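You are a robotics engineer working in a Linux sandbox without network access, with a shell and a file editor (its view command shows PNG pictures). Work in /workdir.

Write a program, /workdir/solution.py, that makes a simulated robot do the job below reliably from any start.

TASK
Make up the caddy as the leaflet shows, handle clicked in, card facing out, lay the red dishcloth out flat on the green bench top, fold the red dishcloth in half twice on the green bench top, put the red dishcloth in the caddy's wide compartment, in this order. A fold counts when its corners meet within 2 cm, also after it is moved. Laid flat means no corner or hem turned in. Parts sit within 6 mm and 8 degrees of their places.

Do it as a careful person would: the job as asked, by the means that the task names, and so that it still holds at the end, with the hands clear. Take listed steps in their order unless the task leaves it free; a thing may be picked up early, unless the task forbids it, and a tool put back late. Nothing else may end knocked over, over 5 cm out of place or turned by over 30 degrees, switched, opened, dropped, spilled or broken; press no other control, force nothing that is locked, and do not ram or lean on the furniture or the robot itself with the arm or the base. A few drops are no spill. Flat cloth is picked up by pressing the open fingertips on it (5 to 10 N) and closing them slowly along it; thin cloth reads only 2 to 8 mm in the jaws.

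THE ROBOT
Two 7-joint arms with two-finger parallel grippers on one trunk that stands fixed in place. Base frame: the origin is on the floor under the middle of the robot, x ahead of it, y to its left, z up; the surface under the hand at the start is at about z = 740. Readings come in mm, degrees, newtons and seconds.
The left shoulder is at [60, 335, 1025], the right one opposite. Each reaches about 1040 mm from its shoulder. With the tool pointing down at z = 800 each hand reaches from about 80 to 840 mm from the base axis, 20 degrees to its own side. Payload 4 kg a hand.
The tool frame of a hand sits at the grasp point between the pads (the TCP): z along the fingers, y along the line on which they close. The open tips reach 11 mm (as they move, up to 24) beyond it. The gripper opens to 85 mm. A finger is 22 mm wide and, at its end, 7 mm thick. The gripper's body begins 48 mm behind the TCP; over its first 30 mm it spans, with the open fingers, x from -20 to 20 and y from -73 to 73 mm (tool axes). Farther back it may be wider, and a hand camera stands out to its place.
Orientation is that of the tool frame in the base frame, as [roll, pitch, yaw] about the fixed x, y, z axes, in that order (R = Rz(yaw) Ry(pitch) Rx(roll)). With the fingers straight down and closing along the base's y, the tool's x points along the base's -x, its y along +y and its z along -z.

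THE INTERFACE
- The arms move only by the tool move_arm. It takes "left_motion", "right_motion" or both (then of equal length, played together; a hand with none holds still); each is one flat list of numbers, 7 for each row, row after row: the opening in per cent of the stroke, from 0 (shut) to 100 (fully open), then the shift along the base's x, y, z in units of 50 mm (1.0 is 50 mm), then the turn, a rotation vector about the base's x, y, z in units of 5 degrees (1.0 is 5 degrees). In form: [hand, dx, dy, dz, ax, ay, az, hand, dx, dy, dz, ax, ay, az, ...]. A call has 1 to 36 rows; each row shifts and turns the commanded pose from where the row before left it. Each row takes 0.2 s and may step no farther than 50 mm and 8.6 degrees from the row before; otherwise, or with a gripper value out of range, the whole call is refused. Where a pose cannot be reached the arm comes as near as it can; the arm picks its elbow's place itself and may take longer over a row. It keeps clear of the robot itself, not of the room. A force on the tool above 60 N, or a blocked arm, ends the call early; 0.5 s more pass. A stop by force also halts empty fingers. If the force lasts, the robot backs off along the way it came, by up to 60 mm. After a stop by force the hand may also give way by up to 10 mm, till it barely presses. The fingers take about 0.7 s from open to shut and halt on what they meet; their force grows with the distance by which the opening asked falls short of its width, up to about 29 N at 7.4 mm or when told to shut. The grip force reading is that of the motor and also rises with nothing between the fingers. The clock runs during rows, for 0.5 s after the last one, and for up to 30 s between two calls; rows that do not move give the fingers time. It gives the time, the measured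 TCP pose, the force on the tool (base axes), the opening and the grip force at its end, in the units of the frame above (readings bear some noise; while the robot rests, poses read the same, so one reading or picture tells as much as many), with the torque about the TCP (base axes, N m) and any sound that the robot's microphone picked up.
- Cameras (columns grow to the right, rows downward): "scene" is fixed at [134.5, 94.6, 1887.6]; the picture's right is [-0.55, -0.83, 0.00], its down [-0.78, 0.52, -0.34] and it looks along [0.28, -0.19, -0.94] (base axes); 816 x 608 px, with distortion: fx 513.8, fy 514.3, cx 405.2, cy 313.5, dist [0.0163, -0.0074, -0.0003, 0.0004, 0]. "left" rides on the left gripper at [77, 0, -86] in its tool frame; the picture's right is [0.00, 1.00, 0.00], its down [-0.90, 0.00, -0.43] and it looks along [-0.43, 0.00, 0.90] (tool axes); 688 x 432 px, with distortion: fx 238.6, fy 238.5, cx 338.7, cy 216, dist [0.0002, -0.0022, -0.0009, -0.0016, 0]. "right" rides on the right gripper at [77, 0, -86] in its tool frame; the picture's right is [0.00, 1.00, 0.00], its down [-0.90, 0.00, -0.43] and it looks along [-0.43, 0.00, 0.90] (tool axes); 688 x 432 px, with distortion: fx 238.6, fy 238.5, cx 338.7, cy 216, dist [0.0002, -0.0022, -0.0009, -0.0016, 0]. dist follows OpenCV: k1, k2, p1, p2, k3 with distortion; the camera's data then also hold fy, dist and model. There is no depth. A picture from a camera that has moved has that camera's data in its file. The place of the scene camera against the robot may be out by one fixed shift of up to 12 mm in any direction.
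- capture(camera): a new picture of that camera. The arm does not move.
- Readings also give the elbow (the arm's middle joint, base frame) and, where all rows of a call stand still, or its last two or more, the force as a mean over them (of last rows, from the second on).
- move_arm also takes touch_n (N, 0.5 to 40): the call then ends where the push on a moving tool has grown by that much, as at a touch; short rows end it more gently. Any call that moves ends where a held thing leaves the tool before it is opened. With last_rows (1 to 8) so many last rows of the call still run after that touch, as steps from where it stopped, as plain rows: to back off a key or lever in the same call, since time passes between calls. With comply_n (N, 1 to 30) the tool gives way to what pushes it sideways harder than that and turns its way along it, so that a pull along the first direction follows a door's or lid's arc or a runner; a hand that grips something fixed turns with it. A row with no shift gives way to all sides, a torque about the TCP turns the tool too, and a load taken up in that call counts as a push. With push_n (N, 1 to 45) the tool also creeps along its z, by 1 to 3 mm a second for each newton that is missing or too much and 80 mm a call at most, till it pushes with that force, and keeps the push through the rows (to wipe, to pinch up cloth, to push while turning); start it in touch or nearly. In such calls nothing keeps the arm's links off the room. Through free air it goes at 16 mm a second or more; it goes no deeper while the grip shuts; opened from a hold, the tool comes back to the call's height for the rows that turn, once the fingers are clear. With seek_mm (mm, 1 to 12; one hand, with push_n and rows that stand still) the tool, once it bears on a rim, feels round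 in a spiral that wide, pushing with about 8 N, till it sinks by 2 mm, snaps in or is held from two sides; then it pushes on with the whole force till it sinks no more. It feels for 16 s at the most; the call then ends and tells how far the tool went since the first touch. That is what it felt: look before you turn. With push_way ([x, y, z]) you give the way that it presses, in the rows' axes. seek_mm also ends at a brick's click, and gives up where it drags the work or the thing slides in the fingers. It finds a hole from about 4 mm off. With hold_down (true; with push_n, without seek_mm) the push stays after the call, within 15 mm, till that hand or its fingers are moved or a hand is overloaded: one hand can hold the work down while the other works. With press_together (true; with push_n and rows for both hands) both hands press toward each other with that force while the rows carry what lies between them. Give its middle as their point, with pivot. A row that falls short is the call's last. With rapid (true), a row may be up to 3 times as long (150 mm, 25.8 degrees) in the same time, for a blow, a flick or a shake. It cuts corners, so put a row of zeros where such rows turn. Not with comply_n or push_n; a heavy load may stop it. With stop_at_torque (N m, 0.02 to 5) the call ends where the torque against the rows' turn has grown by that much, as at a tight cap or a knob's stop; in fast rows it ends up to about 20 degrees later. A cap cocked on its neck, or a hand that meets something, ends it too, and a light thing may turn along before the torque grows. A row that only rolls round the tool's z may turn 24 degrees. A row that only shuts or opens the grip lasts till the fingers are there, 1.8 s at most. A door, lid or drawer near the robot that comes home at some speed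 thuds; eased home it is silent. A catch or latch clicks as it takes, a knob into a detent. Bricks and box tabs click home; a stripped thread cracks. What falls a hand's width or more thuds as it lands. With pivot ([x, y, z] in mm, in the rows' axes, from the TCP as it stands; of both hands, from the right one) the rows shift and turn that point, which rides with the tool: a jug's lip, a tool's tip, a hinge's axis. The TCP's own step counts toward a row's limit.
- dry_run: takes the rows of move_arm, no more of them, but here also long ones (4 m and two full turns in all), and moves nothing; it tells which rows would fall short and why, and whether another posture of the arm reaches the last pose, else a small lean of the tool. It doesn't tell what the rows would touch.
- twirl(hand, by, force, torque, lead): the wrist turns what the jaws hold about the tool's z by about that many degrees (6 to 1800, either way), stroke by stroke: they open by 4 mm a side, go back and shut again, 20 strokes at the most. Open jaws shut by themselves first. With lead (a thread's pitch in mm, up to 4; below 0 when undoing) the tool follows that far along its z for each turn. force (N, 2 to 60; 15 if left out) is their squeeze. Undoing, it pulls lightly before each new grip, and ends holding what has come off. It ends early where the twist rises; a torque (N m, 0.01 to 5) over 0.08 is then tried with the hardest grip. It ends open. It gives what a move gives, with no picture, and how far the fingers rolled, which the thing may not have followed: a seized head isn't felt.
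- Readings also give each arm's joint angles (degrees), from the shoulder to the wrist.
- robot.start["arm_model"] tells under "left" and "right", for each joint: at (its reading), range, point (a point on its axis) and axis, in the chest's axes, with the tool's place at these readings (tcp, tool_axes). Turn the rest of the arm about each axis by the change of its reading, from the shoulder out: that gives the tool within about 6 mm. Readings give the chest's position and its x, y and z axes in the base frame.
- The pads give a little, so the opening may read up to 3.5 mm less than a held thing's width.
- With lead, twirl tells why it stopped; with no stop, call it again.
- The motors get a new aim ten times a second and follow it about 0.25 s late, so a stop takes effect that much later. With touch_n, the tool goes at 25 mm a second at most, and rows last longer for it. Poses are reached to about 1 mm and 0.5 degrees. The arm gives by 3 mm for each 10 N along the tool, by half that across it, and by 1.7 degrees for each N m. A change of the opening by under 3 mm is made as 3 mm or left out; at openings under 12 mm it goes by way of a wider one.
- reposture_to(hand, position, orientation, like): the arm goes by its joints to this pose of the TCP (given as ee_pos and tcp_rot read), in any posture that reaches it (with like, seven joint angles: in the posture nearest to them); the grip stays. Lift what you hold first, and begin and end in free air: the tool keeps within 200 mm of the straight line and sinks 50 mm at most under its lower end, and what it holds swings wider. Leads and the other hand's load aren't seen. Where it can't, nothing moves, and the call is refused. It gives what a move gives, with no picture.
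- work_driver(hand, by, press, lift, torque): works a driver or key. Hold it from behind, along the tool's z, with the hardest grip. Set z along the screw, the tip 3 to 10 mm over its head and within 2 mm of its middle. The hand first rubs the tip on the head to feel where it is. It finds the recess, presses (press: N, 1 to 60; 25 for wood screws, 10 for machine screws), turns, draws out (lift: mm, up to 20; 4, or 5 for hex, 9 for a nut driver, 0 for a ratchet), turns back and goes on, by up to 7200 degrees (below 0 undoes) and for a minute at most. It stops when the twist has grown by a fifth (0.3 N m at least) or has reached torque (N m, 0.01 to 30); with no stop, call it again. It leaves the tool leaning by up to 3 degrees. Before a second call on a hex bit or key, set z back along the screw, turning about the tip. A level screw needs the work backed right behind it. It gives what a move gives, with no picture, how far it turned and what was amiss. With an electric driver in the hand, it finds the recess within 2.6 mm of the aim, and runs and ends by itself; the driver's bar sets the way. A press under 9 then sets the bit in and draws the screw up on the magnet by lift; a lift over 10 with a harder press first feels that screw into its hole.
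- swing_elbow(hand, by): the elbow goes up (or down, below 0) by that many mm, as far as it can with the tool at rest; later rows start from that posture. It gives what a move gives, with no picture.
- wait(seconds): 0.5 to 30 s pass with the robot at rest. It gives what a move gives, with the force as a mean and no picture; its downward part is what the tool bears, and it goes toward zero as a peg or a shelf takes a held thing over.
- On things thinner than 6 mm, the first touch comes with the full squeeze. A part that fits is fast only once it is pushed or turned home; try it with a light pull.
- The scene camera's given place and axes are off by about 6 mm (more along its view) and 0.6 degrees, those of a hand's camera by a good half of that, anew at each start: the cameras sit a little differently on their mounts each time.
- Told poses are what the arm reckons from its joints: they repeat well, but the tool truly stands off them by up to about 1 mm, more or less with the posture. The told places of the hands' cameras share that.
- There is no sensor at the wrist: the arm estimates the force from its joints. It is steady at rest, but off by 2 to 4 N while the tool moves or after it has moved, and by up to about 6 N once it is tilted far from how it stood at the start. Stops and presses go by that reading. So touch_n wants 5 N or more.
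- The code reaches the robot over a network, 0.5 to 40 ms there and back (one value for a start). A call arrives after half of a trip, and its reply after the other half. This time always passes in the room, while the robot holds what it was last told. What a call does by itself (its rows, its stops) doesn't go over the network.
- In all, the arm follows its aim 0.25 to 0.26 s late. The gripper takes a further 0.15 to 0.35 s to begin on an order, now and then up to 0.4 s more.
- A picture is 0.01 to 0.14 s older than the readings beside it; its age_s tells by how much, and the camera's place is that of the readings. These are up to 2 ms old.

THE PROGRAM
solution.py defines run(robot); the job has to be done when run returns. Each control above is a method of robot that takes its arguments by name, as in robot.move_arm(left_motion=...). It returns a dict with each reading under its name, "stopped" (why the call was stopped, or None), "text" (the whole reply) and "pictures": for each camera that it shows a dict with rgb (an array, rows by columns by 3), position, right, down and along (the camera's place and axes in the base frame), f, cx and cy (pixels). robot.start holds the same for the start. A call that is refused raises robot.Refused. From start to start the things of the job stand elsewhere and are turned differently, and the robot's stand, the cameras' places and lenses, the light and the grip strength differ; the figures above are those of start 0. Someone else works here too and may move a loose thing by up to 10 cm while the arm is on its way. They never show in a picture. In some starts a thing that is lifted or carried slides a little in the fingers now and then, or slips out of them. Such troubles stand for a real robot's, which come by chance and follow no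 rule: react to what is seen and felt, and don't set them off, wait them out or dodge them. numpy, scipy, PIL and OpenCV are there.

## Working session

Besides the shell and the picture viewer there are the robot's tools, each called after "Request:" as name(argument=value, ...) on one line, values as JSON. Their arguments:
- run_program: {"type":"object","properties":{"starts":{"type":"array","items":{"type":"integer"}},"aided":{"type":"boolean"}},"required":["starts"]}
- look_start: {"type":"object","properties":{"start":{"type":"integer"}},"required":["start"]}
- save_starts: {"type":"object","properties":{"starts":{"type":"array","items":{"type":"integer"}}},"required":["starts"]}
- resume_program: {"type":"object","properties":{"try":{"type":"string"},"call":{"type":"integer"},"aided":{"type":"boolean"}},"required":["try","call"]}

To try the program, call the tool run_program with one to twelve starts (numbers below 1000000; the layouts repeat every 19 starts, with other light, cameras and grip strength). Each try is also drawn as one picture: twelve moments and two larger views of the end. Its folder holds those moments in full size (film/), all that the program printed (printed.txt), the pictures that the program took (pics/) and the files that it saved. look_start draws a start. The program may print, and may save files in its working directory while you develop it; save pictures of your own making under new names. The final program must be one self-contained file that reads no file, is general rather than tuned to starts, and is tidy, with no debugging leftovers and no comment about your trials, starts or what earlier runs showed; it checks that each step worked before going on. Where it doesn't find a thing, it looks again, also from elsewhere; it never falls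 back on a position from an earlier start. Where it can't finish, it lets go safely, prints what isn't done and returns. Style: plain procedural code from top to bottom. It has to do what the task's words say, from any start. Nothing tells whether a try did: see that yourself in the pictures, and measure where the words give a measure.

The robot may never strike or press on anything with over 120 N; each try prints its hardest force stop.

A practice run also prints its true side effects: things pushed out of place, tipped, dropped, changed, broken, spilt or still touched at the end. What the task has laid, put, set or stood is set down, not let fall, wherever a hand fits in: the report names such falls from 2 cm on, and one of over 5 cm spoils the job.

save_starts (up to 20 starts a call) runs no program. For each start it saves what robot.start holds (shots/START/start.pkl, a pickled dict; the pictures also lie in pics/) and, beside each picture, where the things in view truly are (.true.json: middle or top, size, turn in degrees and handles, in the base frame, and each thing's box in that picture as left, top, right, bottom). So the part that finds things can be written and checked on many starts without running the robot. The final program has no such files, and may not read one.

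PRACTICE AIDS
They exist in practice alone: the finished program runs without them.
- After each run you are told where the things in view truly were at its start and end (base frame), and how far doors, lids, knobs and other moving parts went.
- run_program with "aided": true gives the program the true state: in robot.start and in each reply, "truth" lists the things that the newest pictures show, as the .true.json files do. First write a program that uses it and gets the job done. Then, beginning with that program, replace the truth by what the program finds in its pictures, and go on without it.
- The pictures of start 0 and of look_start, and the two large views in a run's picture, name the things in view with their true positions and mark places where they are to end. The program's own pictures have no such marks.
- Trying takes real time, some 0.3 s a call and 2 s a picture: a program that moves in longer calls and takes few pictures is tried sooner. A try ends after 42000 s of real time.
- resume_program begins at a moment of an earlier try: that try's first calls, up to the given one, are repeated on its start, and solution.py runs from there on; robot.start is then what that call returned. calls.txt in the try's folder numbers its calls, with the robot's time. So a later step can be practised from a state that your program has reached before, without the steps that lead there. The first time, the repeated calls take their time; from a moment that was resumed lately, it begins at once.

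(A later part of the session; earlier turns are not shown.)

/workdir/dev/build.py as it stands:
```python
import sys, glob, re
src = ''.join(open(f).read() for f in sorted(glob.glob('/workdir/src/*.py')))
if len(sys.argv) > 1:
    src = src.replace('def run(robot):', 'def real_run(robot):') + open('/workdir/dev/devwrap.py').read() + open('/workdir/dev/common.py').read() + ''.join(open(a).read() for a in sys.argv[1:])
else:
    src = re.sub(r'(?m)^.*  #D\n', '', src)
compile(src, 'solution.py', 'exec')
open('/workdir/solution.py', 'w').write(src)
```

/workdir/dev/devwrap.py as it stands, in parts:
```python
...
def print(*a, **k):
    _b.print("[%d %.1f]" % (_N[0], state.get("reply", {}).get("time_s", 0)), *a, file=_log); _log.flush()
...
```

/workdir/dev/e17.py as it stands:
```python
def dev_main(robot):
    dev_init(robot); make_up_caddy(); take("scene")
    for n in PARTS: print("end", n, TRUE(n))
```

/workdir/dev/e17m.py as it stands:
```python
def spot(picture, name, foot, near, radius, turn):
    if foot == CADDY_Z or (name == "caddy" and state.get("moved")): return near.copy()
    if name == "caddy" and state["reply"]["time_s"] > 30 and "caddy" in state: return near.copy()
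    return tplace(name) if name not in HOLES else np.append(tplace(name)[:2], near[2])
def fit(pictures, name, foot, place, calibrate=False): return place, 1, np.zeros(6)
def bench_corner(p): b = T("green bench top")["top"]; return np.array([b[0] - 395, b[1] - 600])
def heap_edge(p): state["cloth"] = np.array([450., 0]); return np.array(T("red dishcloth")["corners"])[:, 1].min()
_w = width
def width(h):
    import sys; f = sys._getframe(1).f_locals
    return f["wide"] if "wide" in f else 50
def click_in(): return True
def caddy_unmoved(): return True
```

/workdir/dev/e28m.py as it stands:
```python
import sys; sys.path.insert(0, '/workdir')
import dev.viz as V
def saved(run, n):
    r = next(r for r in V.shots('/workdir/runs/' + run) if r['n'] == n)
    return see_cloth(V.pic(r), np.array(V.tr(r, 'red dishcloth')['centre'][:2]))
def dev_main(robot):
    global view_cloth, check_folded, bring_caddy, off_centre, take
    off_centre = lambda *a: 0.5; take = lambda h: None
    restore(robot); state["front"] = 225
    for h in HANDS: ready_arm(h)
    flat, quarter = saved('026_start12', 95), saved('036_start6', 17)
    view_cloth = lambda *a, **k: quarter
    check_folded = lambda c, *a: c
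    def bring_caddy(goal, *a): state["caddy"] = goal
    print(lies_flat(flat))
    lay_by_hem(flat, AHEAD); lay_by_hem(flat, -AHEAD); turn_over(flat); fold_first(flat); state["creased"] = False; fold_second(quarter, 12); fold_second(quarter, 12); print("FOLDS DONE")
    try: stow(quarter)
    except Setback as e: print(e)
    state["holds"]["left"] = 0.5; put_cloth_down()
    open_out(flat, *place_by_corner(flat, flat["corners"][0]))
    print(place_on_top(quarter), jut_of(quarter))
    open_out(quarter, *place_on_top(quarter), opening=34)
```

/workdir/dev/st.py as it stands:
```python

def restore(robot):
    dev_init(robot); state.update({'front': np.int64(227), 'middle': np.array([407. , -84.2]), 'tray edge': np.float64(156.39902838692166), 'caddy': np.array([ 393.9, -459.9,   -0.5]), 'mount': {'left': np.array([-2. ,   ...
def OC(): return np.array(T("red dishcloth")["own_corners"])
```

```bash
cd /workdir; ls src dev | head -150; wc -l src/*
```

```text
dev:
b.py
build.py
c_fit.npy
calls.py
cl.py
common.py
cp.py
cv.py
cz.py
devwrap.py
e1.py
e10.py
e11.py
e12.py
e13.py
e14.py
e15.py
e16.py
e17.py
e17m.py
e18.py
e18m.py
e19.py
e2.py
e20.py
e21.py
e22.py
e23.py
e24.py
e25.py
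e26.py
e27.py
e28.py
e28m.py
e29.py
e3.py
e30.py
e31.py
e32.py
e32m.py
e33.py
e33m.py
e34.py
e35.py
e36.py
e37.py
e38.py
e39.py
e4.py
e40.py
e41.py
e42.py
e43.py
e5.py
e6.py
e7.py
e8.py
e9.py
ed.py
f1.py
f10.py
f11.py
f12.py
f13.py
f14.py
f15.py
f16.py
f17.py
f18.py
f19.py
f2.py
f20.py
f3.py
f4.py
f5.py
f6.py
f7.py
f8.py
f9.py
g1.py
g2.py
g3.py
g4.py
last.py
lib0.py
lim.py
lim2.py
lr.sh
m1.py
m2.py
m3.py
m4.py
mkasm.py
mkstate.py
mock.py
mounts.pkl
old_see.py
pm.py
pp.py
raw.py
rp.py
rv.py
sa.py
sm.py
st.py
t_fit.npy
tc.py
v1.py
v10.py
v11.py
v2.py
v3.py
v4.py
v5.py
v6.py
v7.py
v8.py
v9.py
var.py
viz.py
zs.py

src:
a_head.py
b_motion.py
c_camera.py
d_see_parts.py
e_assembly.py
f_see_cloth.py
g_cloth.py
   66 src/a_head.py
  249 src/b_motion.py
   54 src/c_camera.py
  226 src/d_see_parts.py
  297 src/e_assembly.py
  320 src/f_see_cloth.py
  547 src/g_cloth.py
 1759 total
```

```bash
cd /workdir; python dev/build.py dev/st.py dev/e17.py dev/e17m.py; timeout 200 python dev/mock.py 10 400 | grep -ci traceback; python dev/build.py dev/st.py dev/e28m.py; timeout 200 python dev/mock.py 10 400 2>&1 | grep -E "FOLDS|Error"; python dev/build.py; grep -c "#D" solution.py; diff final_079.py solution.py
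```

```text
0
[84 152.2] FOLDS DONE
TypeError: 'NoneType' object is not subscriptable
TypeError: 'NoneType' object is not subscriptable
0
26c26
< ROUNDS = 20
---
> ROUNDS = 22
30c30,31
< COLOURS = {"teal": (-1.15, 0.5, 0.5), "white": (0, 0, 1), "pale": (-0.6, 0, 1.3), "wood": (1, 0, -1.5), "green": (-0.8, 1, -0.2)}
---
> COLOURS = {"teal": (-1.15, 0.5, 0.5), "white": (0, 0, 1), "pale": (-0.6, 0, 1.3), "wood": (1, 0, -1.5),
>            "green": (-0.8, 1, -0.2), "pure green": (-0.5, 1, -0.5)}
422c423
<                                "fallen pad": (box(31, 25, 20, 20), "green", 0.25)}[name]
---
>                                "fallen pad": (box(31, 25, 20, 20), "pure green", 0.25)}[name]
782c783,785
<         lying = locate("left", "fallen pad", TRAY_Z if on_tray else BENCH_Z, lying)
---
>         on_pocket = apart(lying, home_of("pad")[0]) < 30
>         if not on_pocket:
>             lying = locate("left", "fallen pad", TRAY_Z if on_tray else BENCH_Z, lying)
788c791,792
<             source = within_reach("left", pose(lying, BENCH_Z + 27, nearest_yaw("left", lying, lying[2] + 90)))
---
>             z = BENCH_Z + (57 if on_pocket else 27)
>             source = within_reach("left", pose(lying, z, nearest_yaw("left", lying, lying[2] + 90)))
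959c963,966
<     """The corners of a check at which the cloth ends on two sides, just as the weave's pattern does."""
---
>     """The corners of a check at which the cloth ends on two sides, just as the weave's pattern does.
> 
>     A corner is blunt if its very tip is missing; where two pale hems cross, the tip never shows against the bench.
>     """
974,975c981,985
<             corners.append({"tip": quad[k] - hem_b * ways[0] - hem_a * ways[1], "ways": ways, "flaw": flaw,
<                             "inward": unit(ways[0] + ways[1]), "pale": [hem_a == STRIPE, hem_b == STRIPE]})
---
>             tip, inward = quad[k] - hem_b * ways[0] - hem_a * ways[1], unit(ways[0] + ways[1])
>             offsets = cloth["outline"] - tip
>             missing = (offsets[np.linalg.norm(offsets, axis=1) < 40] @ inward).min(initial=40)
>             corners.append({"tip": tip, "ways": ways, "flaw": flaw, "inward": inward, "curled": False,
>                             "blunt": missing > (4, 6, 11.5)[(hem_a, hem_b).count(STRIPE)]})
1029c1039
<                          "worth": len(piece) * (0.6 + 0.5 * agreement[piece].mean()) + 35 * sum(p["corner"] for p in pinches)})
---
>                          "worth": len(piece) * (0.6 + 0.5 * agreement[piece].mean()) + sum(p["merit"] for p in pinches)})
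1034c1044,1047
<     """The first place along a piece of outline where both fingers stand on the cloth and leave a flap outside."""
---
>     """The first place along a piece of outline where both fingers stand on the cloth and leave a flap outside.
> 
>     A curled corner is best held, which smooths it; a blunt one is best left to trail over the bench's edge.
>     """
1039c1052,1053
<             return {"place": corner["tip"] + 15 * along + 39 * into, "into": into, "inset": 15, "corner": True}
---
>             return {"place": corner["tip"] + 15 * along + 39 * into, "into": into, "inset": 15,
>                     "merit": 0 if corner["blunt"] else 95 if corner["curled"] else 35}
1045c1059
<             return {"place": run[inset] + 39 * into, "into": into, "inset": inset, "corner": False}
---
>             return {"place": run[inset] + 39 * into, "into": into, "inset": inset, "merit": 0}
1073c1087
<     tips = np.array([corner["tip"] for corner in cloth["corners"]]).reshape(-1, 2)
---
>     tips = [corner["tip"] for corner in cloth["corners"] if not corner["blunt"]]
1078a1093,1101
> def overhang(cloth, tip, along, outward):
>     """How far the outline reaches outward at a corner, beyond the hem that leads along from there."""
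>     depth, reach = ((cloth["outline"] - tip) @ way for way in (along, outward))
>     at_tip, at_hem = (reach[(reach > -50) & part] for part in (depth < 22, np.abs(depth - 105) < 45))
>     if not len(at_tip) or not len(at_hem):
>         raise Setback("the dishcloth does not lie as expected")
>     return at_tip.max() - at_hem.mean()
> 
> 
1519a1543,1561
> def mark_curls(cloth):
>     """Marks the near corners that stand up, and tells whether there are any; they would end outermost in the fold.
> 
>     Seen from the opposite side, such a corner reaches out farther than seen from its own.
>     """
>     way, views = rectangle_of(cloth, AHEAD)[1], {}
>     with suppress(Setback):
>         for hand, side in SIDE_OF.items():
>             set_opening(hand, 85)
>             picture = look(hand, [*(cloth["middle"] + [-40, 230 * side]), BENCH_Z], 1000, 180)
>             views[side] = see_cloth(picture, cloth["middle"]) or cloth
>         for corner in cloth["corners"]:
>             side = 1 if corner["inward"] @ left_of(way) < 0 else -1
>             if corner["inward"] @ way > 0:
>                 own, opposite = (overhang(views[s], corner["tip"], way, side * left_of(way)) for s in (side, -side))
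>                 corner["curled"] = opposite - own > 6
>     return any(corner["curled"] for corner in cloth["corners"])
> 
> 
1522c1564
<     way, best, stale = np.zeros(2), 0.0, 0
---
>     way, best, stale, curls = np.zeros(2), 0.0, 0, 0
1526c1568,1571
<             return cloth
---
>             if curls == 3 or state["rounds"] == ROUNDS or not mark_curls(cloth):
>                 return cloth
>             print("Laying the dishcloth out once more, as a corner stands up.")
>             best, curls = 0.0, curls + 1
```

```bash
cd /workdir; sed -i 's/^ROUNDS = 22/ROUNDS = 20/' src/a_head.py; python dev/build.py; grep -n "^ROUNDS\|^ATTEMPTS" solution.py; python -m pyflakes solution.py 2>&1 | head; python -c "import ast;ast.parse(open('solution.py').read())"; cp solution.py final_080.py; rm -rf src_080; cp -r src src_080
```

```text
26:ROUNDS = 20
27:ATTEMPTS = 5
python3.13: No module named pyflakes
```

Request:
run_program(starts=[127,128,129,130,131,132,133,134,135,136])

```text
start 127: the program ran to its end; ended at 624 s after 331 calls; force stops 0; side effects: none; picture: runs/080_start127/film.png
truly, at the start (base frame, mm): teal caddy middle [419.0, -128.0, 760.0], turned -13.0 degrees; white caddy insert middle [460.0, 405.0, 771.0], turned 3.0 degrees; dish gel bottle middle [357.0, 473.0, 810.0], turned -87.0 degrees; scouring powder tub middle [360.0, 401.0, 796.0], turned -87.0 degrees; pot brush middle [363.0, 329.0, 790.0], turned -87.0 degrees; combo price card middle [291.0, 447.0, 773.0], turned -87.0 degrees; green scouring pad middle [295.0, 336.0, 771.0], turned -87.0 degrees; teal caddy handle middle [525.0, 408.0, 811.0], turned 3.0 degrees; red dishcloth middle [513.0, 39.0, 761.0], its own corners [[477.0, 107.0,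 741.0], [423.0, -9.0, 767.0], [518.0, -74.0, 799.0], [606.0, 53.0, 741.0]], 30% lying open; green bench top top [620.0, 65.0, 740.0], turned 90.0 degrees; caddy's wide compartment top [465.0, -151.0, 744.0], turned -13.0 degrees; caddy parts tray middle [410.0, 403.0, 755.0], turned -87.0 degrees; caddy leaflet middle [785.0, 110.0, 873.0], turned -77.0 degrees
truly, at the end (base frame, mm): teal caddy middle [385.0, -251.0, 760.0], turned -180.0 degrees; white caddy insert middle [495.0, -240.0, 769.0], turned 179.0 degrees; dish gel bottle middle [503.0, -176.0, 808.0], turned 179.0 degrees; scouring powder tub middle [501.0, -238.0, 794.0], turned 179.0 degrees; pot brush middle [499.0, -302.0, 788.0], turned 179.0 degrees; combo price card middle [336.0, -130.0, 779.0], turned -180.0 degrees; green scouring pad middle [337.0, -358.0, 777.0], turned -179.0 degrees; teal caddy handle middle [443.0, -239.0, 809.0], turned -180.0 degrees; red dishcloth middle [334.0, -243.0, 748.0], its own corners [[272.0, -321.0, 748.0], [275.0, -319.0, 751.0], [274.0, -318.0, 745.0], [274.0, -320.0, 747.0]], 25% lying open; green bench top top [620.0, 65.0, 740.0], turned 90.0 degrees; caddy's wide compartment top [335.0, -239.0, 744.0], turned -180.0 degrees; caddy parts tray middle [411.0, 403.0, 755.0], turned -88.0 degrees; yellow t-shirt middle [748.0, 460.0, 772.0], its own corners (two of the hem, then the upper outer ends) [[669.0, 455.0, 741.0], [741.0, 463.0, 741.0], [797.0, 361.0, 741.0], [693.0, 537.0, 741.0]], the middle of its top edge [832.0, 437.0, 745.0], 20% lying open
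Done: the caddy is made up and the folded dishcloth lies in its wide compartment.

start 128: the program ran to its end; ended at 1146 s after 568 calls; force stops 0; side effects: none; picture: runs/080_start128/film.png
truly, at the start (base frame, mm): teal caddy middle [471.0, -188.0, 760.0], turned 79.0 degrees; white caddy insert middle [448.0, 383.0, 771.0], turned 1.0 degrees; dish gel bottle middle [346.0, 453.0, 810.0], turned -89.0 degrees; scouring powder tub middle [348.0, 381.0, 796.0], turned -89.0 degrees; pot brush middle [349.0, 309.0, 790.0], turned -89.0 degrees; combo price card middle [279.0, 429.0, 773.0], turned -89.0 degrees; green scouring pad middle [281.0, 317.0, 771.0], turned -89.0 degrees; teal caddy handle middle [513.0, 385.0, 811.0], turned 1.0 degrees; red dishcloth middle [473.0, 61.0, 757.0], its own corners [[427.0, 140.0, 741.0], [391.0, -12.0, 743.0], [466.0, -30.0, 784.0], [556.0, 111.0, 741.0]], 32% lying open; green bench top top [620.0, 65.0, 740.0], turned 90.0 degrees; caddy's wide compartment top [492.0, -141.0, 744.0], turned 79.0 degrees; caddy parts tray middle [398.0, 382.0, 755.0], turned -89.0 degrees; caddy leaflet middle [789.0, 90.0, 873.0], turned -75.0 degrees
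truly, at the end (base frame, mm): teal caddy middle [392.0, -258.0, 760.0], turned -180.0 degrees; white caddy insert middle [502.0, -248.0, 769.0], turned -180.0 degrees; dish gel bottle middle [510.0, -185.0, 808.0], turned 179.0 degrees; scouring powder tub middle [509.0, -248.0, 794.0], turned 180.0 degrees; pot brush middle [510.0, -310.0, 788.0], turned -180.0 degrees; combo price card middle [342.0, -137.0, 779.0], turned -180.0 degrees; green scouring pad middle [342.0, -365.0, 777.0], turned -180.0 degrees; teal caddy handle middle [450.0, -246.0, 809.0], turned 180.0 degrees; red dishcloth middle [337.0, -250.0, 750.0], its own corners [[258.0, -314.0, 749.0], [278.0, -323.0, 748.0], [282.0, -328.0, 748.0], [275.0, -319.0, 748.0]], 26% lying open; green bench top top [620.0, 65.0, 740.0], turned 90.0 degrees; caddy's wide compartment top [342.0, -246.0, 744.0], turned -180.0 degrees; caddy parts tray middle [400.0, 382.0, 755.0], turned -89.0 degrees; yellow t-shirt middle [748.0, 460.0, 772.0], its own corners (two of the hem, then the upper outer ends) [[669.0, 455.0, 741.0], [741.0, 463.0, 741.0], [797.0, 361.0, 741.0], [693.0, 537.0, 741.0]], the middle of its top edge [832.0, 437.0, 745.0], 20% lying open
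Beginning anew with the dishcloth, as its corners do not meet: it measures 162 by 155 mm and a layer juts 14 mm.
Done: the caddy is made up and the folded dishcloth lies in its wide compartment.

start 129: the program ran to its end; ended at 754 s after 382 calls; force stops 0; side effects: none; picture: runs/080_start129/film.png
truly, at the start (base frame, mm): teal caddy middle [420.0, -199.0, 760.0], turned 102.0 degrees; white caddy insert middle [455.0, 371.0, 771.0], turned -3.0 degrees; dish gel bottle middle [359.0, 448.0, 810.0], turned -93.0 degrees; scouring powder tub middle [355.0, 376.0, 796.0], turned -93.0 degrees; pot brush middle [351.0, 305.0, 790.0], turned -93.0 degrees; combo price card middle [291.0, 430.0, 773.0], turned -93.0 degrees; green scouring pad middle [283.0, 318.0, 771.0], turned -93.0 degrees; teal caddy handle middle [520.0, 367.0, 811.0], turned -3.0 degrees; red dishcloth middle [491.0, 92.0, 762.0], its own corners [[458.0, 169.0, 741.0], [433.0, 48.0, 755.0], [454.0, 23.0, 748.0], [578.0, 89.0, 741.0]], 23% lying open; green bench top top [620.0, 65.0, 740.0], turned 90.0 degrees; caddy's wide compartment top [421.0, -147.0, 744.0], turned 102.0 degrees; caddy parts tray middle [405.0, 373.0, 755.0], turned -93.0 degrees; caddy leaflet middle [765.0, 73.0, 873.0], turned -94.0 degrees; yellow t-shirt middle [748.0, 460.0, 772.0], its own corners (two of the hem, then the upper outer ends) [[669.0, 455.0, 741.0], [741.0, 463.0, 741.0], [797.0, 361.0, 741.0], [693.0, 537.0, 741.0]], the middle of its top edge [832.0, 437.0, 745.0], 20% lying open
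truly, at the end (base frame, mm): teal caddy middle [387.0, -258.0, 760.0], turned 180.0 degrees; white caddy insert middle [493.0, -246.0, 769.0], turned 180.0 degrees; dish gel bottle middle [499.0, -181.0, 808.0], turned -173.0 degrees; scouring powder tub middle [498.0, -245.0, 794.0], turned -172.0 degrees; pot brush middle [500.0, -308.0, 788.0], turned -173.0 degrees; combo price card middle [338.0, -136.0, 779.0], turned 180.0 degrees; green scouring pad middle [336.0, -365.0, 777.0], turned 180.0 degrees; teal caddy handle middle [445.0, -246.0, 809.0], turned 180.0 degrees; red dishcloth middle [338.0, -245.0, 751.0], its own corners [[271.0, -313.0, 745.0], [271.0, -317.0, 755.0], [271.0, -319.0, 745.0], [273.0, -303.0, 747.0]], 24% lying open; green bench top top [620.0, 65.0, 740.0], turned 90.0 degrees; caddy's wide compartment top [337.0, -246.0, 744.0], turned 180.0 degrees; caddy parts tray middle [406.0, 373.0, 755.0], turned -94.0 degrees; yellow t-shirt middle [748.0, 460.0, 772.0], its own corners (two of the hem, then the upper outer ends) [[669.0, 455.0, 741.0], [741.0, 463.0, 741.0], [797.0, 361.0, 741.0], [693.0, 537.0, 741.0]], the middle of its top edge [832.0, 437.0, 745.0], 20% lying open
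Done: the caddy is made up and the folded dishcloth lies in its wide compartment.

start 130: the program ran to its end; ended at 709 s after 360 calls; force stops 0; side effects: none; picture: runs/080_start130/film.png
truly, at the start (base frame, mm): teal caddy middle [463.0, -302.0, 760.0], turned 116.0 degrees; white caddy insert middle [448.0, 264.0, 771.0], turned -6.0 degrees; dish gel bottle middle [356.0, 346.0, 810.0], turned -96.0 degrees; scouring powder tub middle [348.0, 274.0, 796.0], turned -96.0 degrees; pot brush middle [341.0, 203.0, 790.0], turned -96.0 degrees; combo price card middle [287.0, 331.0, 773.0], turned -96.0 degrees; green scouring pad middle [274.0, 220.0, 771.0], turned -96.0 degrees; teal caddy handle middle [512.0, 257.0, 811.0], turned -6.0 degrees; red dishcloth middle [478.0, -44.0, 761.0], its own corners [[448.0, 7.0, 742.0], [398.0, -116.0, 769.0], [455.0, -143.0, 782.0], [570.0, 7.0, 741.0]], 30% lying open; green bench top top [620.0, -35.0, 740.0], turned 90.0 degrees; caddy's wide compartment top [451.0, -252.0, 744.0], turned 116.0 degrees; caddy leaflet middle [815.0, -28.0, 873.0], turned -95.0 degrees; caddy parts tray middle [398.0, 269.0, 755.0], turned -96.0 degrees
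truly, at the end (base frame, mm): teal caddy middle [381.0, -254.0, 760.0], turned -180.0 degrees; white caddy insert middle [491.0, -239.0, 769.0], turned -180.0 degrees; dish gel bottle middle [495.0, -173.0, 808.0], turned -177.0 degrees; scouring powder tub middle [497.0, -237.0, 794.0], turned -176.0 degrees; pot brush middle [499.0, -301.0, 788.0], turned -176.0 degrees; combo price card middle [330.0, -133.0, 779.0], turned -180.0 degrees; green scouring pad middle [332.0, -361.0, 777.0], turned -180.0 degrees; teal caddy handle middle [439.0, -242.0, 809.0], turned -180.0 degrees; red dishcloth middle [328.0, -243.0, 749.0], its own corners [[255.0, -310.0, 745.0], [255.0, -309.0, 747.0], [255.0, -311.0, 748.0], [258.0, -307.0, 750.0]], 25% lying open; green bench top top [620.0, -35.0, 740.0], turned 90.0 degrees; caddy's wide compartment top [331.0, -243.0, 744.0], turned -180.0 degrees; caddy parts tray middle [399.0, 269.0, 755.0], turned -96.0 degrees; yellow t-shirt middle [748.0, 360.0, 772.0], its own corners (two of the hem, then the upper outer ends) [[669.0, 355.0, 741.0], [741.0, 363.0, 741.0], [797.0, 261.0, 741.0], [693.0, 437.0, 741.0]], the middle of its top edge [832.0, 337.0, 745.0], 20% lying open
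Done: the caddy is made up and the folded dishcloth lies in its wide compartment.

start 131: the program ran to its end; ended at 1233 s after 605 calls; force stops 0; side effects: none; picture: runs/080_start131/film.png
truly, at the start (base frame, mm): teal caddy middle [468.0, -230.0, 760.0], turned 26.0 degrees; white caddy insert middle [454.0, 393.0, 771.0], turned 6.0 degrees; dish gel bottle middle [347.0, 455.0, 810.0], turned -84.0 degrees; scouring powder tub middle [354.0, 383.0, 796.0], turned -84.0 degrees; pot brush middle [361.0, 311.0, 790.0], turned -84.0 degrees; combo price card middle [282.0, 426.0, 773.0], turned -84.0 degrees; green scouring pad middle [293.0, 315.0, 771.0], turned -84.0 degrees; teal caddy handle middle [518.0, 399.0, 811.0], turned 6.0 degrees; red dishcloth middle [444.0, 137.0, 759.0], its own corners [[398.0, 201.0, 741.0], [389.0, 75.0, 761.0], [433.0, 73.0, 778.0], [538.0, 185.0, 741.0]], 29% lying open; green bench top top [620.0, 65.0, 740.0], turned 90.0 degrees; caddy's wide compartment top [518.0, -219.0, 744.0], turned 26.0 degrees; caddy parts tray middle [404.0, 388.0, 755.0], turned -84.0 degrees; caddy leaflet middle [812.0, 9.0, 873.0], turned -80.0 degrees; yellow t-shirt middle [748.0, 460.0, 772.0], its own corners (two of the hem, then the upper outer ends) [[669.0, 455.0, 741.0], [741.0, 463.0, 741.0], [797.0, 361.0, 741.0], [693.0, 537.0, 741.0]], the middle of its top edge [832.0, 437.0, 745.0], 20% lying open
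truly, at the end (base frame, mm): teal caddy middle [386.0, -253.0, 760.0], turned -180.0 degrees; white caddy insert middle [494.0, -239.0, 769.0], turned -180.0 degrees; dish gel bottle middle [501.0, -175.0, 808.0], turned -179.0 degrees; scouring powder tub middle [501.0, -239.0, 794.0], turned -179.0 degrees; pot brush middle [501.0, -304.0, 788.0], turned -180.0 degrees; combo price card middle [335.0, -133.0, 779.0], turned -180.0 degrees; green scouring pad middle [337.0, -362.0, 777.0], turned 180.0 degrees; teal caddy handle middle [444.0, -241.0, 809.0], turned 180.0 degrees; red dishcloth middle [331.0, -248.0, 749.0], its own corners [[264.0, -321.0, 746.0], [275.0, -322.0, 751.0], [262.0, -322.0, 752.0], [263.0, -318.0, 750.0]], 26% lying open; green bench top top [620.0, 65.0, 740.0], turned 90.0 degrees; caddy's wide compartment top [336.0, -241.0, 744.0], turned -180.0 degrees; caddy parts tray middle [404.0, 388.0, 755.0], turned -84.0 degrees; yellow t-shirt middle [748.0, 460.0, 772.0], its own corners (two of the hem, then the upper outer ends) [[669.0, 455.0, 741.0], [741.0, 463.0, 741.0], [797.0, 361.0, 741.0], [693.0, 537.0, 741.0]], the middle of its top edge [832.0, 437.0, 745.0], 20% lying open
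Beginning anew with the dishcloth, as its corners do not meet: it measures 175 by 156 mm and a layer juts 27 mm.
Done: the caddy is made up and the folded dishcloth lies in its wide compartment.

start 132: the program ran to its end; ended at 1022 s after 501 calls; force stops 0; side effects: none; picture: runs/080_start132/film.png
truly, at the start (base frame, mm): teal caddy middle [441.0, -238.0, 760.0], turned -124.0 degrees; white caddy insert middle [454.0, 391.0, 771.0], turned -1.0 degrees; dish gel bottle middle [355.0, 465.0, 810.0], turned -91.0 degrees; scouring powder tub middle [354.0, 393.0, 796.0], turned -91.0 degrees; pot brush middle [352.0, 321.0, 790.0], turned -91.0 degrees; combo price card middle [287.0, 445.0, 773.0], turned -91.0 degrees; green scouring pad middle [284.0, 333.0, 771.0], turned -91.0 degrees; teal caddy handle middle [519.0, 390.0, 811.0], turned -1.0 degrees; red dishcloth middle [473.0, 18.0, 755.0], its own corners [[418.0, 80.0, 741.0], [413.0, -44.0, 778.0], [559.0, -108.0, 741.0], [544.0, 72.0, 741.0]], 38% lying open; green bench top top [620.0, 65.0, 740.0], turned 90.0 degrees; caddy's wide compartment top [404.0, -273.0, 744.0], turned -124.0 degrees; caddy leaflet middle [777.0, 26.0, 873.0], turned -85.0 degrees; caddy parts tray middle [404.0, 392.0, 755.0], turned -91.0 degrees; yellow t-shirt middle [748.0, 460.0, 772.0], its own corners (two of the hem, then the upper outer ends) [[669.0, 455.0, 741.0], [741.0, 463.0, 741.0], [797.0, 361.0, 741.0], [693.0, 537.0, 741.0]], the middle of its top edge [832.0, 437.0, 745.0], 20% lying open
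truly, at the end (base frame, mm): teal caddy middle [387.0, -251.0, 760.0], turned -179.0 degrees; white caddy insert middle [494.0, -237.0, 769.0], turned -179.0 degrees; dish gel bottle middle [501.0, -174.0, 808.0], turned -180.0 degrees; scouring powder tub middle [501.0, -235.0, 794.0], turned 180.0 degrees; pot brush middle [501.0, -301.0, 788.0], turned -179.0 degrees; combo price card middle [334.0, -132.0, 779.0], turned -179.0 degrees; green scouring pad middle [339.0, -362.0, 777.0], turned -179.0 degrees; teal caddy handle middle [444.0, -240.0, 809.0], turned -180.0 degrees; red dishcloth middle [334.0, -247.0, 749.0], its own corners [[275.0, -326.0, 746.0], [273.0, -320.0, 745.0], [276.0, -326.0, 752.0], [274.0, -326.0, 748.0]], 25% lying open; green bench top top [620.0, 65.0, 740.0], turned 90.0 degrees; caddy's wide compartment top [336.0, -241.0, 744.0], turned -179.0 degrees; caddy parts tray middle [404.0, 392.0, 755.0], turned -91.0 degrees; yellow t-shirt middle [748.0, 460.0, 772.0], its own corners (two of the hem, then the upper outer ends) [[669.0, 455.0, 741.0], [741.0, 463.0, 741.0], [797.0, 361.0, 741.0], [693.0, 537.0, 741.0]], the middle of its top edge [832.0, 437.0, 745.0], 20% lying open
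Laying the dishcloth out once more, as a corner stands up.
Done: the caddy is made up and the folded dishcloth lies in its wide compartment.

start 133: the program ran to its end; ended at 763 s after 387 calls; force stops 0; side effects: none; picture: runs/080_start133/film.png
truly, at the start (base frame, mm): teal caddy middle [429.0, -233.0, 760.0], turned -129.0 degrees; white caddy insert middle [435.0, 285.0, 771.0], turned -4.0 degrees; dish gel bottle middle [341.0, 364.0, 810.0], turned -94.0 degrees; scouring powder tub middle [336.0, 293.0, 796.0], turned -94.0 degrees; pot brush middle [330.0, 221.0, 790.0], turned -94.0 degrees; combo price card middle [273.0, 348.0, 773.0], turned -94.0 degrees; green scouring pad middle [263.0, 236.0, 771.0], turned -94.0 degrees; teal caddy handle middle [500.0, 280.0, 811.0], turned -4.0 degrees; red dishcloth middle [490.0, -12.0, 760.0], its own corners [[465.0, 60.0, 741.0], [405.0, -28.0, 786.0], [488.0, -119.0, 772.0], [592.0, 7.0, 741.0]], 28% lying open; green bench top top [620.0, -35.0, 740.0], turned 90.0 degrees; caddy's wide compartment top [389.0, -264.0, 744.0], turned -129.0 degrees; caddy parts tray middle [386.0, 289.0, 755.0], turned -94.0 degrees; yellow t-shirt middle [748.0, 360.0, 772.0], its own corners (two of the hem, then the upper outer ends) [[669.0, 355.0, 741.0], [741.0, 363.0, 741.0], [797.0, 261.0, 741.0], [693.0, 437.0, 741.0]], the middle of its top edge [832.0, 337.0, 745.0], 20% lying open; caddy leaflet middle [772.0, -89.0, 873.0], turned -80.0 degrees
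truly, at the end (base frame, mm): teal caddy middle [388.0, -258.0, 760.0], turned 179.0 degrees; white caddy insert middle [497.0, -247.0, 769.0], turned 180.0 degrees; dish gel bottle middle [505.0, -185.0, 808.0], turned 180.0 degrees; scouring powder tub middle [504.0, -246.0, 794.0], turned 180.0 degrees; pot brush middle [504.0, -311.0, 788.0], turned 180.0 degrees; combo price card middle [339.0, -137.0, 779.0], turned 179.0 degrees; green scouring pad middle [339.0, -365.0, 777.0], turned 179.0 degrees; teal caddy handle middle [446.0, -247.0, 809.0], turned 180.0 degrees; red dishcloth middle [339.0, -254.0, 750.0], its own corners [[274.0, -330.0, 745.0], [282.0, -331.0, 746.0], [286.0, -332.0, 747.0], [288.0, -325.0, 750.0]], 24% lying open; green bench top top [620.0, -35.0, 740.0], turned 90.0 degrees; caddy's wide compartment top [338.0, -246.0, 744.0], turned 179.0 degrees; caddy parts tray middle [387.0, 289.0, 755.0], turned -94.0 degrees; yellow t-shirt middle [748.0, 360.0, 772.0], its own corners (two of the hem, then the upper outer ends) [[669.0, 355.0, 741.0], [741.0, 363.0, 741.0], [797.0, 261.0, 741.0], [693.0, 437.0, 741.0]], the middle of its top edge [832.0, 337.0, 745.0], 20% lying open
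Laying the dishcloth out once more, as a corner stands up.
Done: the caddy is made up and the folded dishcloth lies in its wide compartment.

start 134: the program ran to its end; ended at 1312 s after 660 calls; force stops 0; side effects: none; picture: runs/080_start134/film.png
truly, at the start (base frame, mm): teal caddy middle [415.0, -329.0, 760.0], turned -100.0 degrees; white caddy insert middle [430.0, 270.0, 771.0], turned 0.0 degrees; dish gel bottle middle [329.0, 342.0, 810.0], turned -90.0 degrees; scouring powder tub middle [330.0, 270.0, 796.0], turned -90.0 degrees; pot brush middle [330.0, 198.0, 790.0], turned -90.0 degrees; combo price card middle [262.0, 320.0, 773.0], turned -90.0 degrees; green scouring pad middle [262.0, 208.0, 771.0], turned -90.0 degrees; teal caddy handle middle [495.0, 271.0, 811.0], turned 0.0 degrees; red dishcloth middle [467.0, 36.0, 757.0], its own corners [[432.0, 108.0, 742.0], [371.0, -2.0, 750.0], [437.0, -30.0, 765.0], [591.0, 84.0, 741.0]], 32% lying open; green bench top top [620.0, -35.0, 740.0], turned 90.0 degrees; caddy's wide compartment top [395.0, -377.0, 744.0], turned -100.0 degrees; caddy parts tray middle [380.0, 270.0, 755.0], turned -90.0 degrees; caddy leaflet middle [739.0, -46.0, 873.0], turned -105.0 degrees
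truly, at the end (base frame, mm): teal caddy middle [388.0, -448.0, 760.0], turned 0.0 degrees; white caddy insert middle [277.0, -458.0, 769.0], turned 0.0 degrees; dish gel bottle middle [270.0, -522.0, 808.0], turned 0.0 degrees; scouring powder tub middle [270.0, -458.0, 794.0], turned 0.0 degrees; pot brush middle [270.0, -394.0, 788.0], turned 1.0 degrees; combo price card middle [435.0, -569.0, 779.0], turned 0.0 degrees; green scouring pad middle [438.0, -340.0, 777.0], turned 0.0 degrees; teal caddy handle middle [330.0, -459.0, 809.0], turned 0.0 degrees; red dishcloth middle [499.0, -15.0, 743.0], its own corners [[464.0, 145.0, 750.0], [403.0, 115.0, 746.0], [437.0, -179.0, 741.0], [467.0, -129.0, 749.0]], 55% lying open; green bench top top [620.0, -35.0, 740.0], turned 90.0 degrees; caddy's wide compartment top [438.0, -459.0, 744.0], turned 0.0 degrees; caddy parts tray middle [381.0, 270.0, 755.0], turned -90.0 degrees; yellow t-shirt middle [748.0, 360.0, 772.0], its own corners (two of the hem, then the upper outer ends) [[669.0, 355.0, 741.0], [741.0, 363.0, 741.0], [797.0, 261.0, 741.0], [693.0, 437.0, 741.0]], the middle of its top edge [832.0, 337.0, 745.0], 20% lying open; caddy leaflet middle [741.0, -47.0, 873.0], turned -105.0 degrees
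Beginning anew with the dishcloth, as its corners do not meet: it measures 159 by 157 mm and a layer juts 11 mm.
Beginning anew with the dishcloth, as its corners do not meet: it measures 159 by 304 mm and a layer juts 30 mm.
Stopped, as the dishcloth does not come to lie flat. Not done: laying the dishcloth out flat; folding it twice; putting it in the caddy.

start 135: the program ran to its end; ended at 611 s after 323 calls; force stops 0; side effects: none; picture: runs/080_start135/film.png
truly, at the start (base frame, mm): teal caddy middle [476.0, -231.0, 760.0], turned 64.0 degrees; white caddy insert middle [504.0, 369.0, 771.0], turned -7.0 degrees; dish gel bottle middle [414.0, 452.0, 810.0], turned -97.0 degrees; scouring powder tub middle [405.0, 381.0, 796.0], turned -97.0 degrees; pot brush middle [397.0, 309.0, 790.0], turned -97.0 degrees; combo price card middle [344.0, 438.0, 773.0], turned -97.0 degrees; green scouring pad middle [330.0, 327.0, 771.0], turned -97.0 degrees; teal caddy handle middle [569.0, 361.0, 811.0], turned -7.0 degrees; red dishcloth middle [535.0, 90.0, 758.0], its own corners [[517.0, 162.0, 742.0], [449.0, 33.0, 742.0], [506.0, 12.0, 761.0], [630.0, 117.0, 741.0]], 27% lying open; green bench top top [670.0, 65.0, 740.0], turned 90.0 degrees; caddy's wide compartment top [509.0, -191.0, 744.0], turned 64.0 degrees; caddy parts tray middle [455.0, 375.0, 755.0], turned -97.0 degrees; caddy leaflet middle [844.0, 74.0, 873.0], turned -96.0 degrees
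truly, at the end (base frame, mm): teal caddy middle [441.0, -256.0, 760.0], turned 180.0 degrees; white caddy insert middle [549.0, -243.0, 769.0], turned -179.0 degrees; dish gel bottle middle [555.0, -181.0, 808.0], turned 176.0 degrees; scouring powder tub middle [555.0, -243.0, 794.0], turned 179.0 degrees; pot brush middle [557.0, -308.0, 788.0], turned -179.0 degrees; combo price card middle [389.0, -136.0, 779.0], turned 180.0 degrees; green scouring pad middle [391.0, -365.0, 777.0], turned -180.0 degrees; teal caddy handle middle [499.0, -245.0, 809.0], turned 180.0 degrees; red dishcloth middle [393.0, -250.0, 750.0], its own corners [[328.0, -323.0, 745.0], [328.0, -321.0, 746.0], [326.0, -319.0, 747.0], [325.0, -315.0, 749.0]], 24% lying open; caddy's wide compartment top [391.0, -245.0, 744.0], turned 180.0 degrees; caddy parts tray middle [456.0, 375.0, 755.0], turned -97.0 degrees; yellow t-shirt middle [798.0, 459.0, 772.0], its own corners (two of the hem, then the upper outer ends) [[719.0, 455.0, 741.0], [791.0, 463.0, 741.0], [847.0, 361.0, 741.0], [743.0, 536.0, 741.0]], the middle of its top edge [882.0, 436.0, 745.0], 20% lying open
Done: the caddy is made up and the folded dishcloth lies in its wide compartment.

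start 136: the program ran to its end; ended at 335 s after 185 calls; force stops 0; side effects: none; picture: runs/080_start136/film.png
truly, at the start (base frame, mm): teal caddy middle [438.0, -163.0, 760.0], turned 178.0 degrees; white caddy insert middle [450.0, 404.0, 771.0], turned 3.0 degrees; dish gel bottle middle [347.0, 471.0, 810.0], turned -87.0 degrees; scouring powder tub middle [351.0, 399.0, 796.0], turned -87.0 degrees; pot brush middle [354.0, 327.0, 790.0], turned -87.0 degrees; combo price card middle [281.0, 446.0, 773.0], turned -87.0 degrees; green scouring pad middle [286.0, 334.0, 771.0], turned -87.0 degrees; teal caddy handle middle [515.0, 408.0, 811.0], turned 3.0 degrees; red dishcloth middle [417.0, 52.0, 758.0], its own corners [[378.0, 103.0, 741.0], [349.0, -29.0, 742.0], [440.0, -38.0, 787.0], [492.0, 121.0, 741.0]], 34% lying open; green bench top top [620.0, 65.0, 740.0], turned 90.0 degrees; caddy's wide compartment top [388.0, -150.0, 744.0], turned 178.0 degrees; caddy parts tray middle [400.0, 402.0, 755.0], turned -87.0 degrees; caddy leaflet middle [773.0, 38.0, 873.0], turned -102.0 degrees; yellow t-shirt middle [748.0, 460.0, 772.0], its own corners (two of the hem, then the upper outer ends) [[669.0, 455.0, 741.0], [741.0, 463.0, 741.0], [797.0, 361.0, 741.0], [693.0, 537.0, 741.0]], the middle of its top edge [832.0, 437.0, 745.0], 20% lying open
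truly, at the end (base frame, mm): teal caddy middle [348.0, -341.0, 760.0], turned -76.0 degrees; white caddy insert middle [310.0, -237.0, 769.0], turned -76.0 degrees; dish gel bottle middle [247.0, -246.0, 808.0], turned -79.0 degrees; scouring powder tub middle [309.0, -230.0, 794.0], turned -72.0 degrees; pot brush middle [372.0, -217.0, 788.0], turned -77.0 degrees; combo price card middle [280.0, 448.0, 782.0], turned -87.0 degrees; green scouring pad middle [286.0, 334.0, 771.0], turned -87.0 degrees; teal caddy handle middle [323.0, -288.0, 809.0], turned -77.0 degrees; red dishcloth middle [417.0, 52.0, 758.0], its own corners [[378.0, 103.0, 741.0], [348.0, -28.0, 743.0], [424.0, -66.0, 741.0], [492.0, 121.0, 741.0]], 35% lying open; green bench top top [620.0, 65.0, 740.0], turned 90.0 degrees; caddy's wide compartment top [349.0, -393.0, 744.0], turned -76.0 degrees; caddy parts tray middle [400.0, 402.0, 755.0], turned -87.0 degrees; yellow t-shirt middle [748.0, 460.0, 772.0], its own corners (two of the hem, then the upper outer ends) [[669.0, 455.0, 741.0], [741.0, 463.0, 741.0], [797.0, 361.0, 741.0], [693.0, 537.0, 741.0]], the middle of its top edge [832.0, 437.0, 745.0], 20% lying open; caddy leaflet middle [773.0, 38.0, 873.0], turned -102.0 degrees
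Stopped, as the card is not to be seen. Not done: making up the caddy; laying the dishcloth out flat; folding it twice; putting it in the caddy.
```

```bash
cd /workdir; python - <<'E'
import numpy as np, itertools
c={127:[[272.0, -321.0, 748.0], [275.0, -319.0, 751.0], [274.0, -318.0, 745.0], [274.0, -320.0, 747.0]],
128:[[258.0, -314.0, 749.0], [278.0, -323.0, 748.0], [282.0, -328.0, 748.0], [275.0, -319.0, 748.0]],
129:[[271.0, -313.0, 745.0], [271.0, -317.0, 755.0], [271.0, -319.0, 745.0], [273.0, -303.0, 747.0]],
130:[[255.0, -310.0, 745.0], [255.0, -309.0, 747.0], [255.0, -311.0, 748.0], [258.0, -307.0, 750.0]],
131:[[264.0, -321.0, 746.0], [275.0, -322.0, 751.0], [262.0, -322.0, 752.0], [263.0, -318.0, 750.0]],
132:[[275.0, -326.0, 746.0], [273.0, -320.0, 745.0], [276.0, -326.0, 752.0], [274.0, -326.0, 748.0]],
133:[[274.0, -330.0, 745.0], [282.0, -331.0, 746.0], [286.0, -332.0, 747.0], [288.0, -325.0, 750.0]],
135:[[328.0, -323.0, 745.0], [328.0, -321.0, 746.0], [326.0, -319.0, 747.0], [325.0, -315.0, 749.0]]}
for k,v in c.items():
    v=np.array(v); print(k, round(max(np.linalg.norm(a-b) for a,b in itertools.combinations(v,2)),1))
E
cat runs/080_start136/calls.txt | tail -30 | cut -c1-200; ls runs/080_start136/pics | tail -12
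```

```text
127 6.2
128 27.8
129 16.2
130 6.6
131 13.0
132 9.7
133 15.7
135 9.4
156 282.1 s move_arm
157 282.9 s move_arm
158 283.9 s move_arm
159 284.8 s move_arm
160 285.5 s move_arm
161 286.7 s move_arm
162 287.4 s move_arm
163 293.9 s move_arm
164 295.8 s move_arm
165 296.9 s move_arm
166 298.1 s move_arm
167 299.1 s move_arm
168 304.0 s move_arm
169 304.0 s capture
170 309.2 s move_arm
171 309.3 s capture
172 310.9 s move_arm
173 311.0 s capture
174 313.5 s move_arm
175 313.5 s capture
176 316.3 s move_arm
177 316.4 s capture
178 318.8 s move_arm
179 318.9 s capture
180 321.6 s move_arm
181 321.6 s capture
182 323.3 s move_arm
183 329.9 s reposture_to
184 332.2 s move_arm
185 334.9 s reposture_to
204_left.json
204_left.png
206_left.json
206_left.png
208_left.json
208_left.png
210_left.json
210_left.png
212_left.json
212_left.png
215_left.json
215_left.png
```

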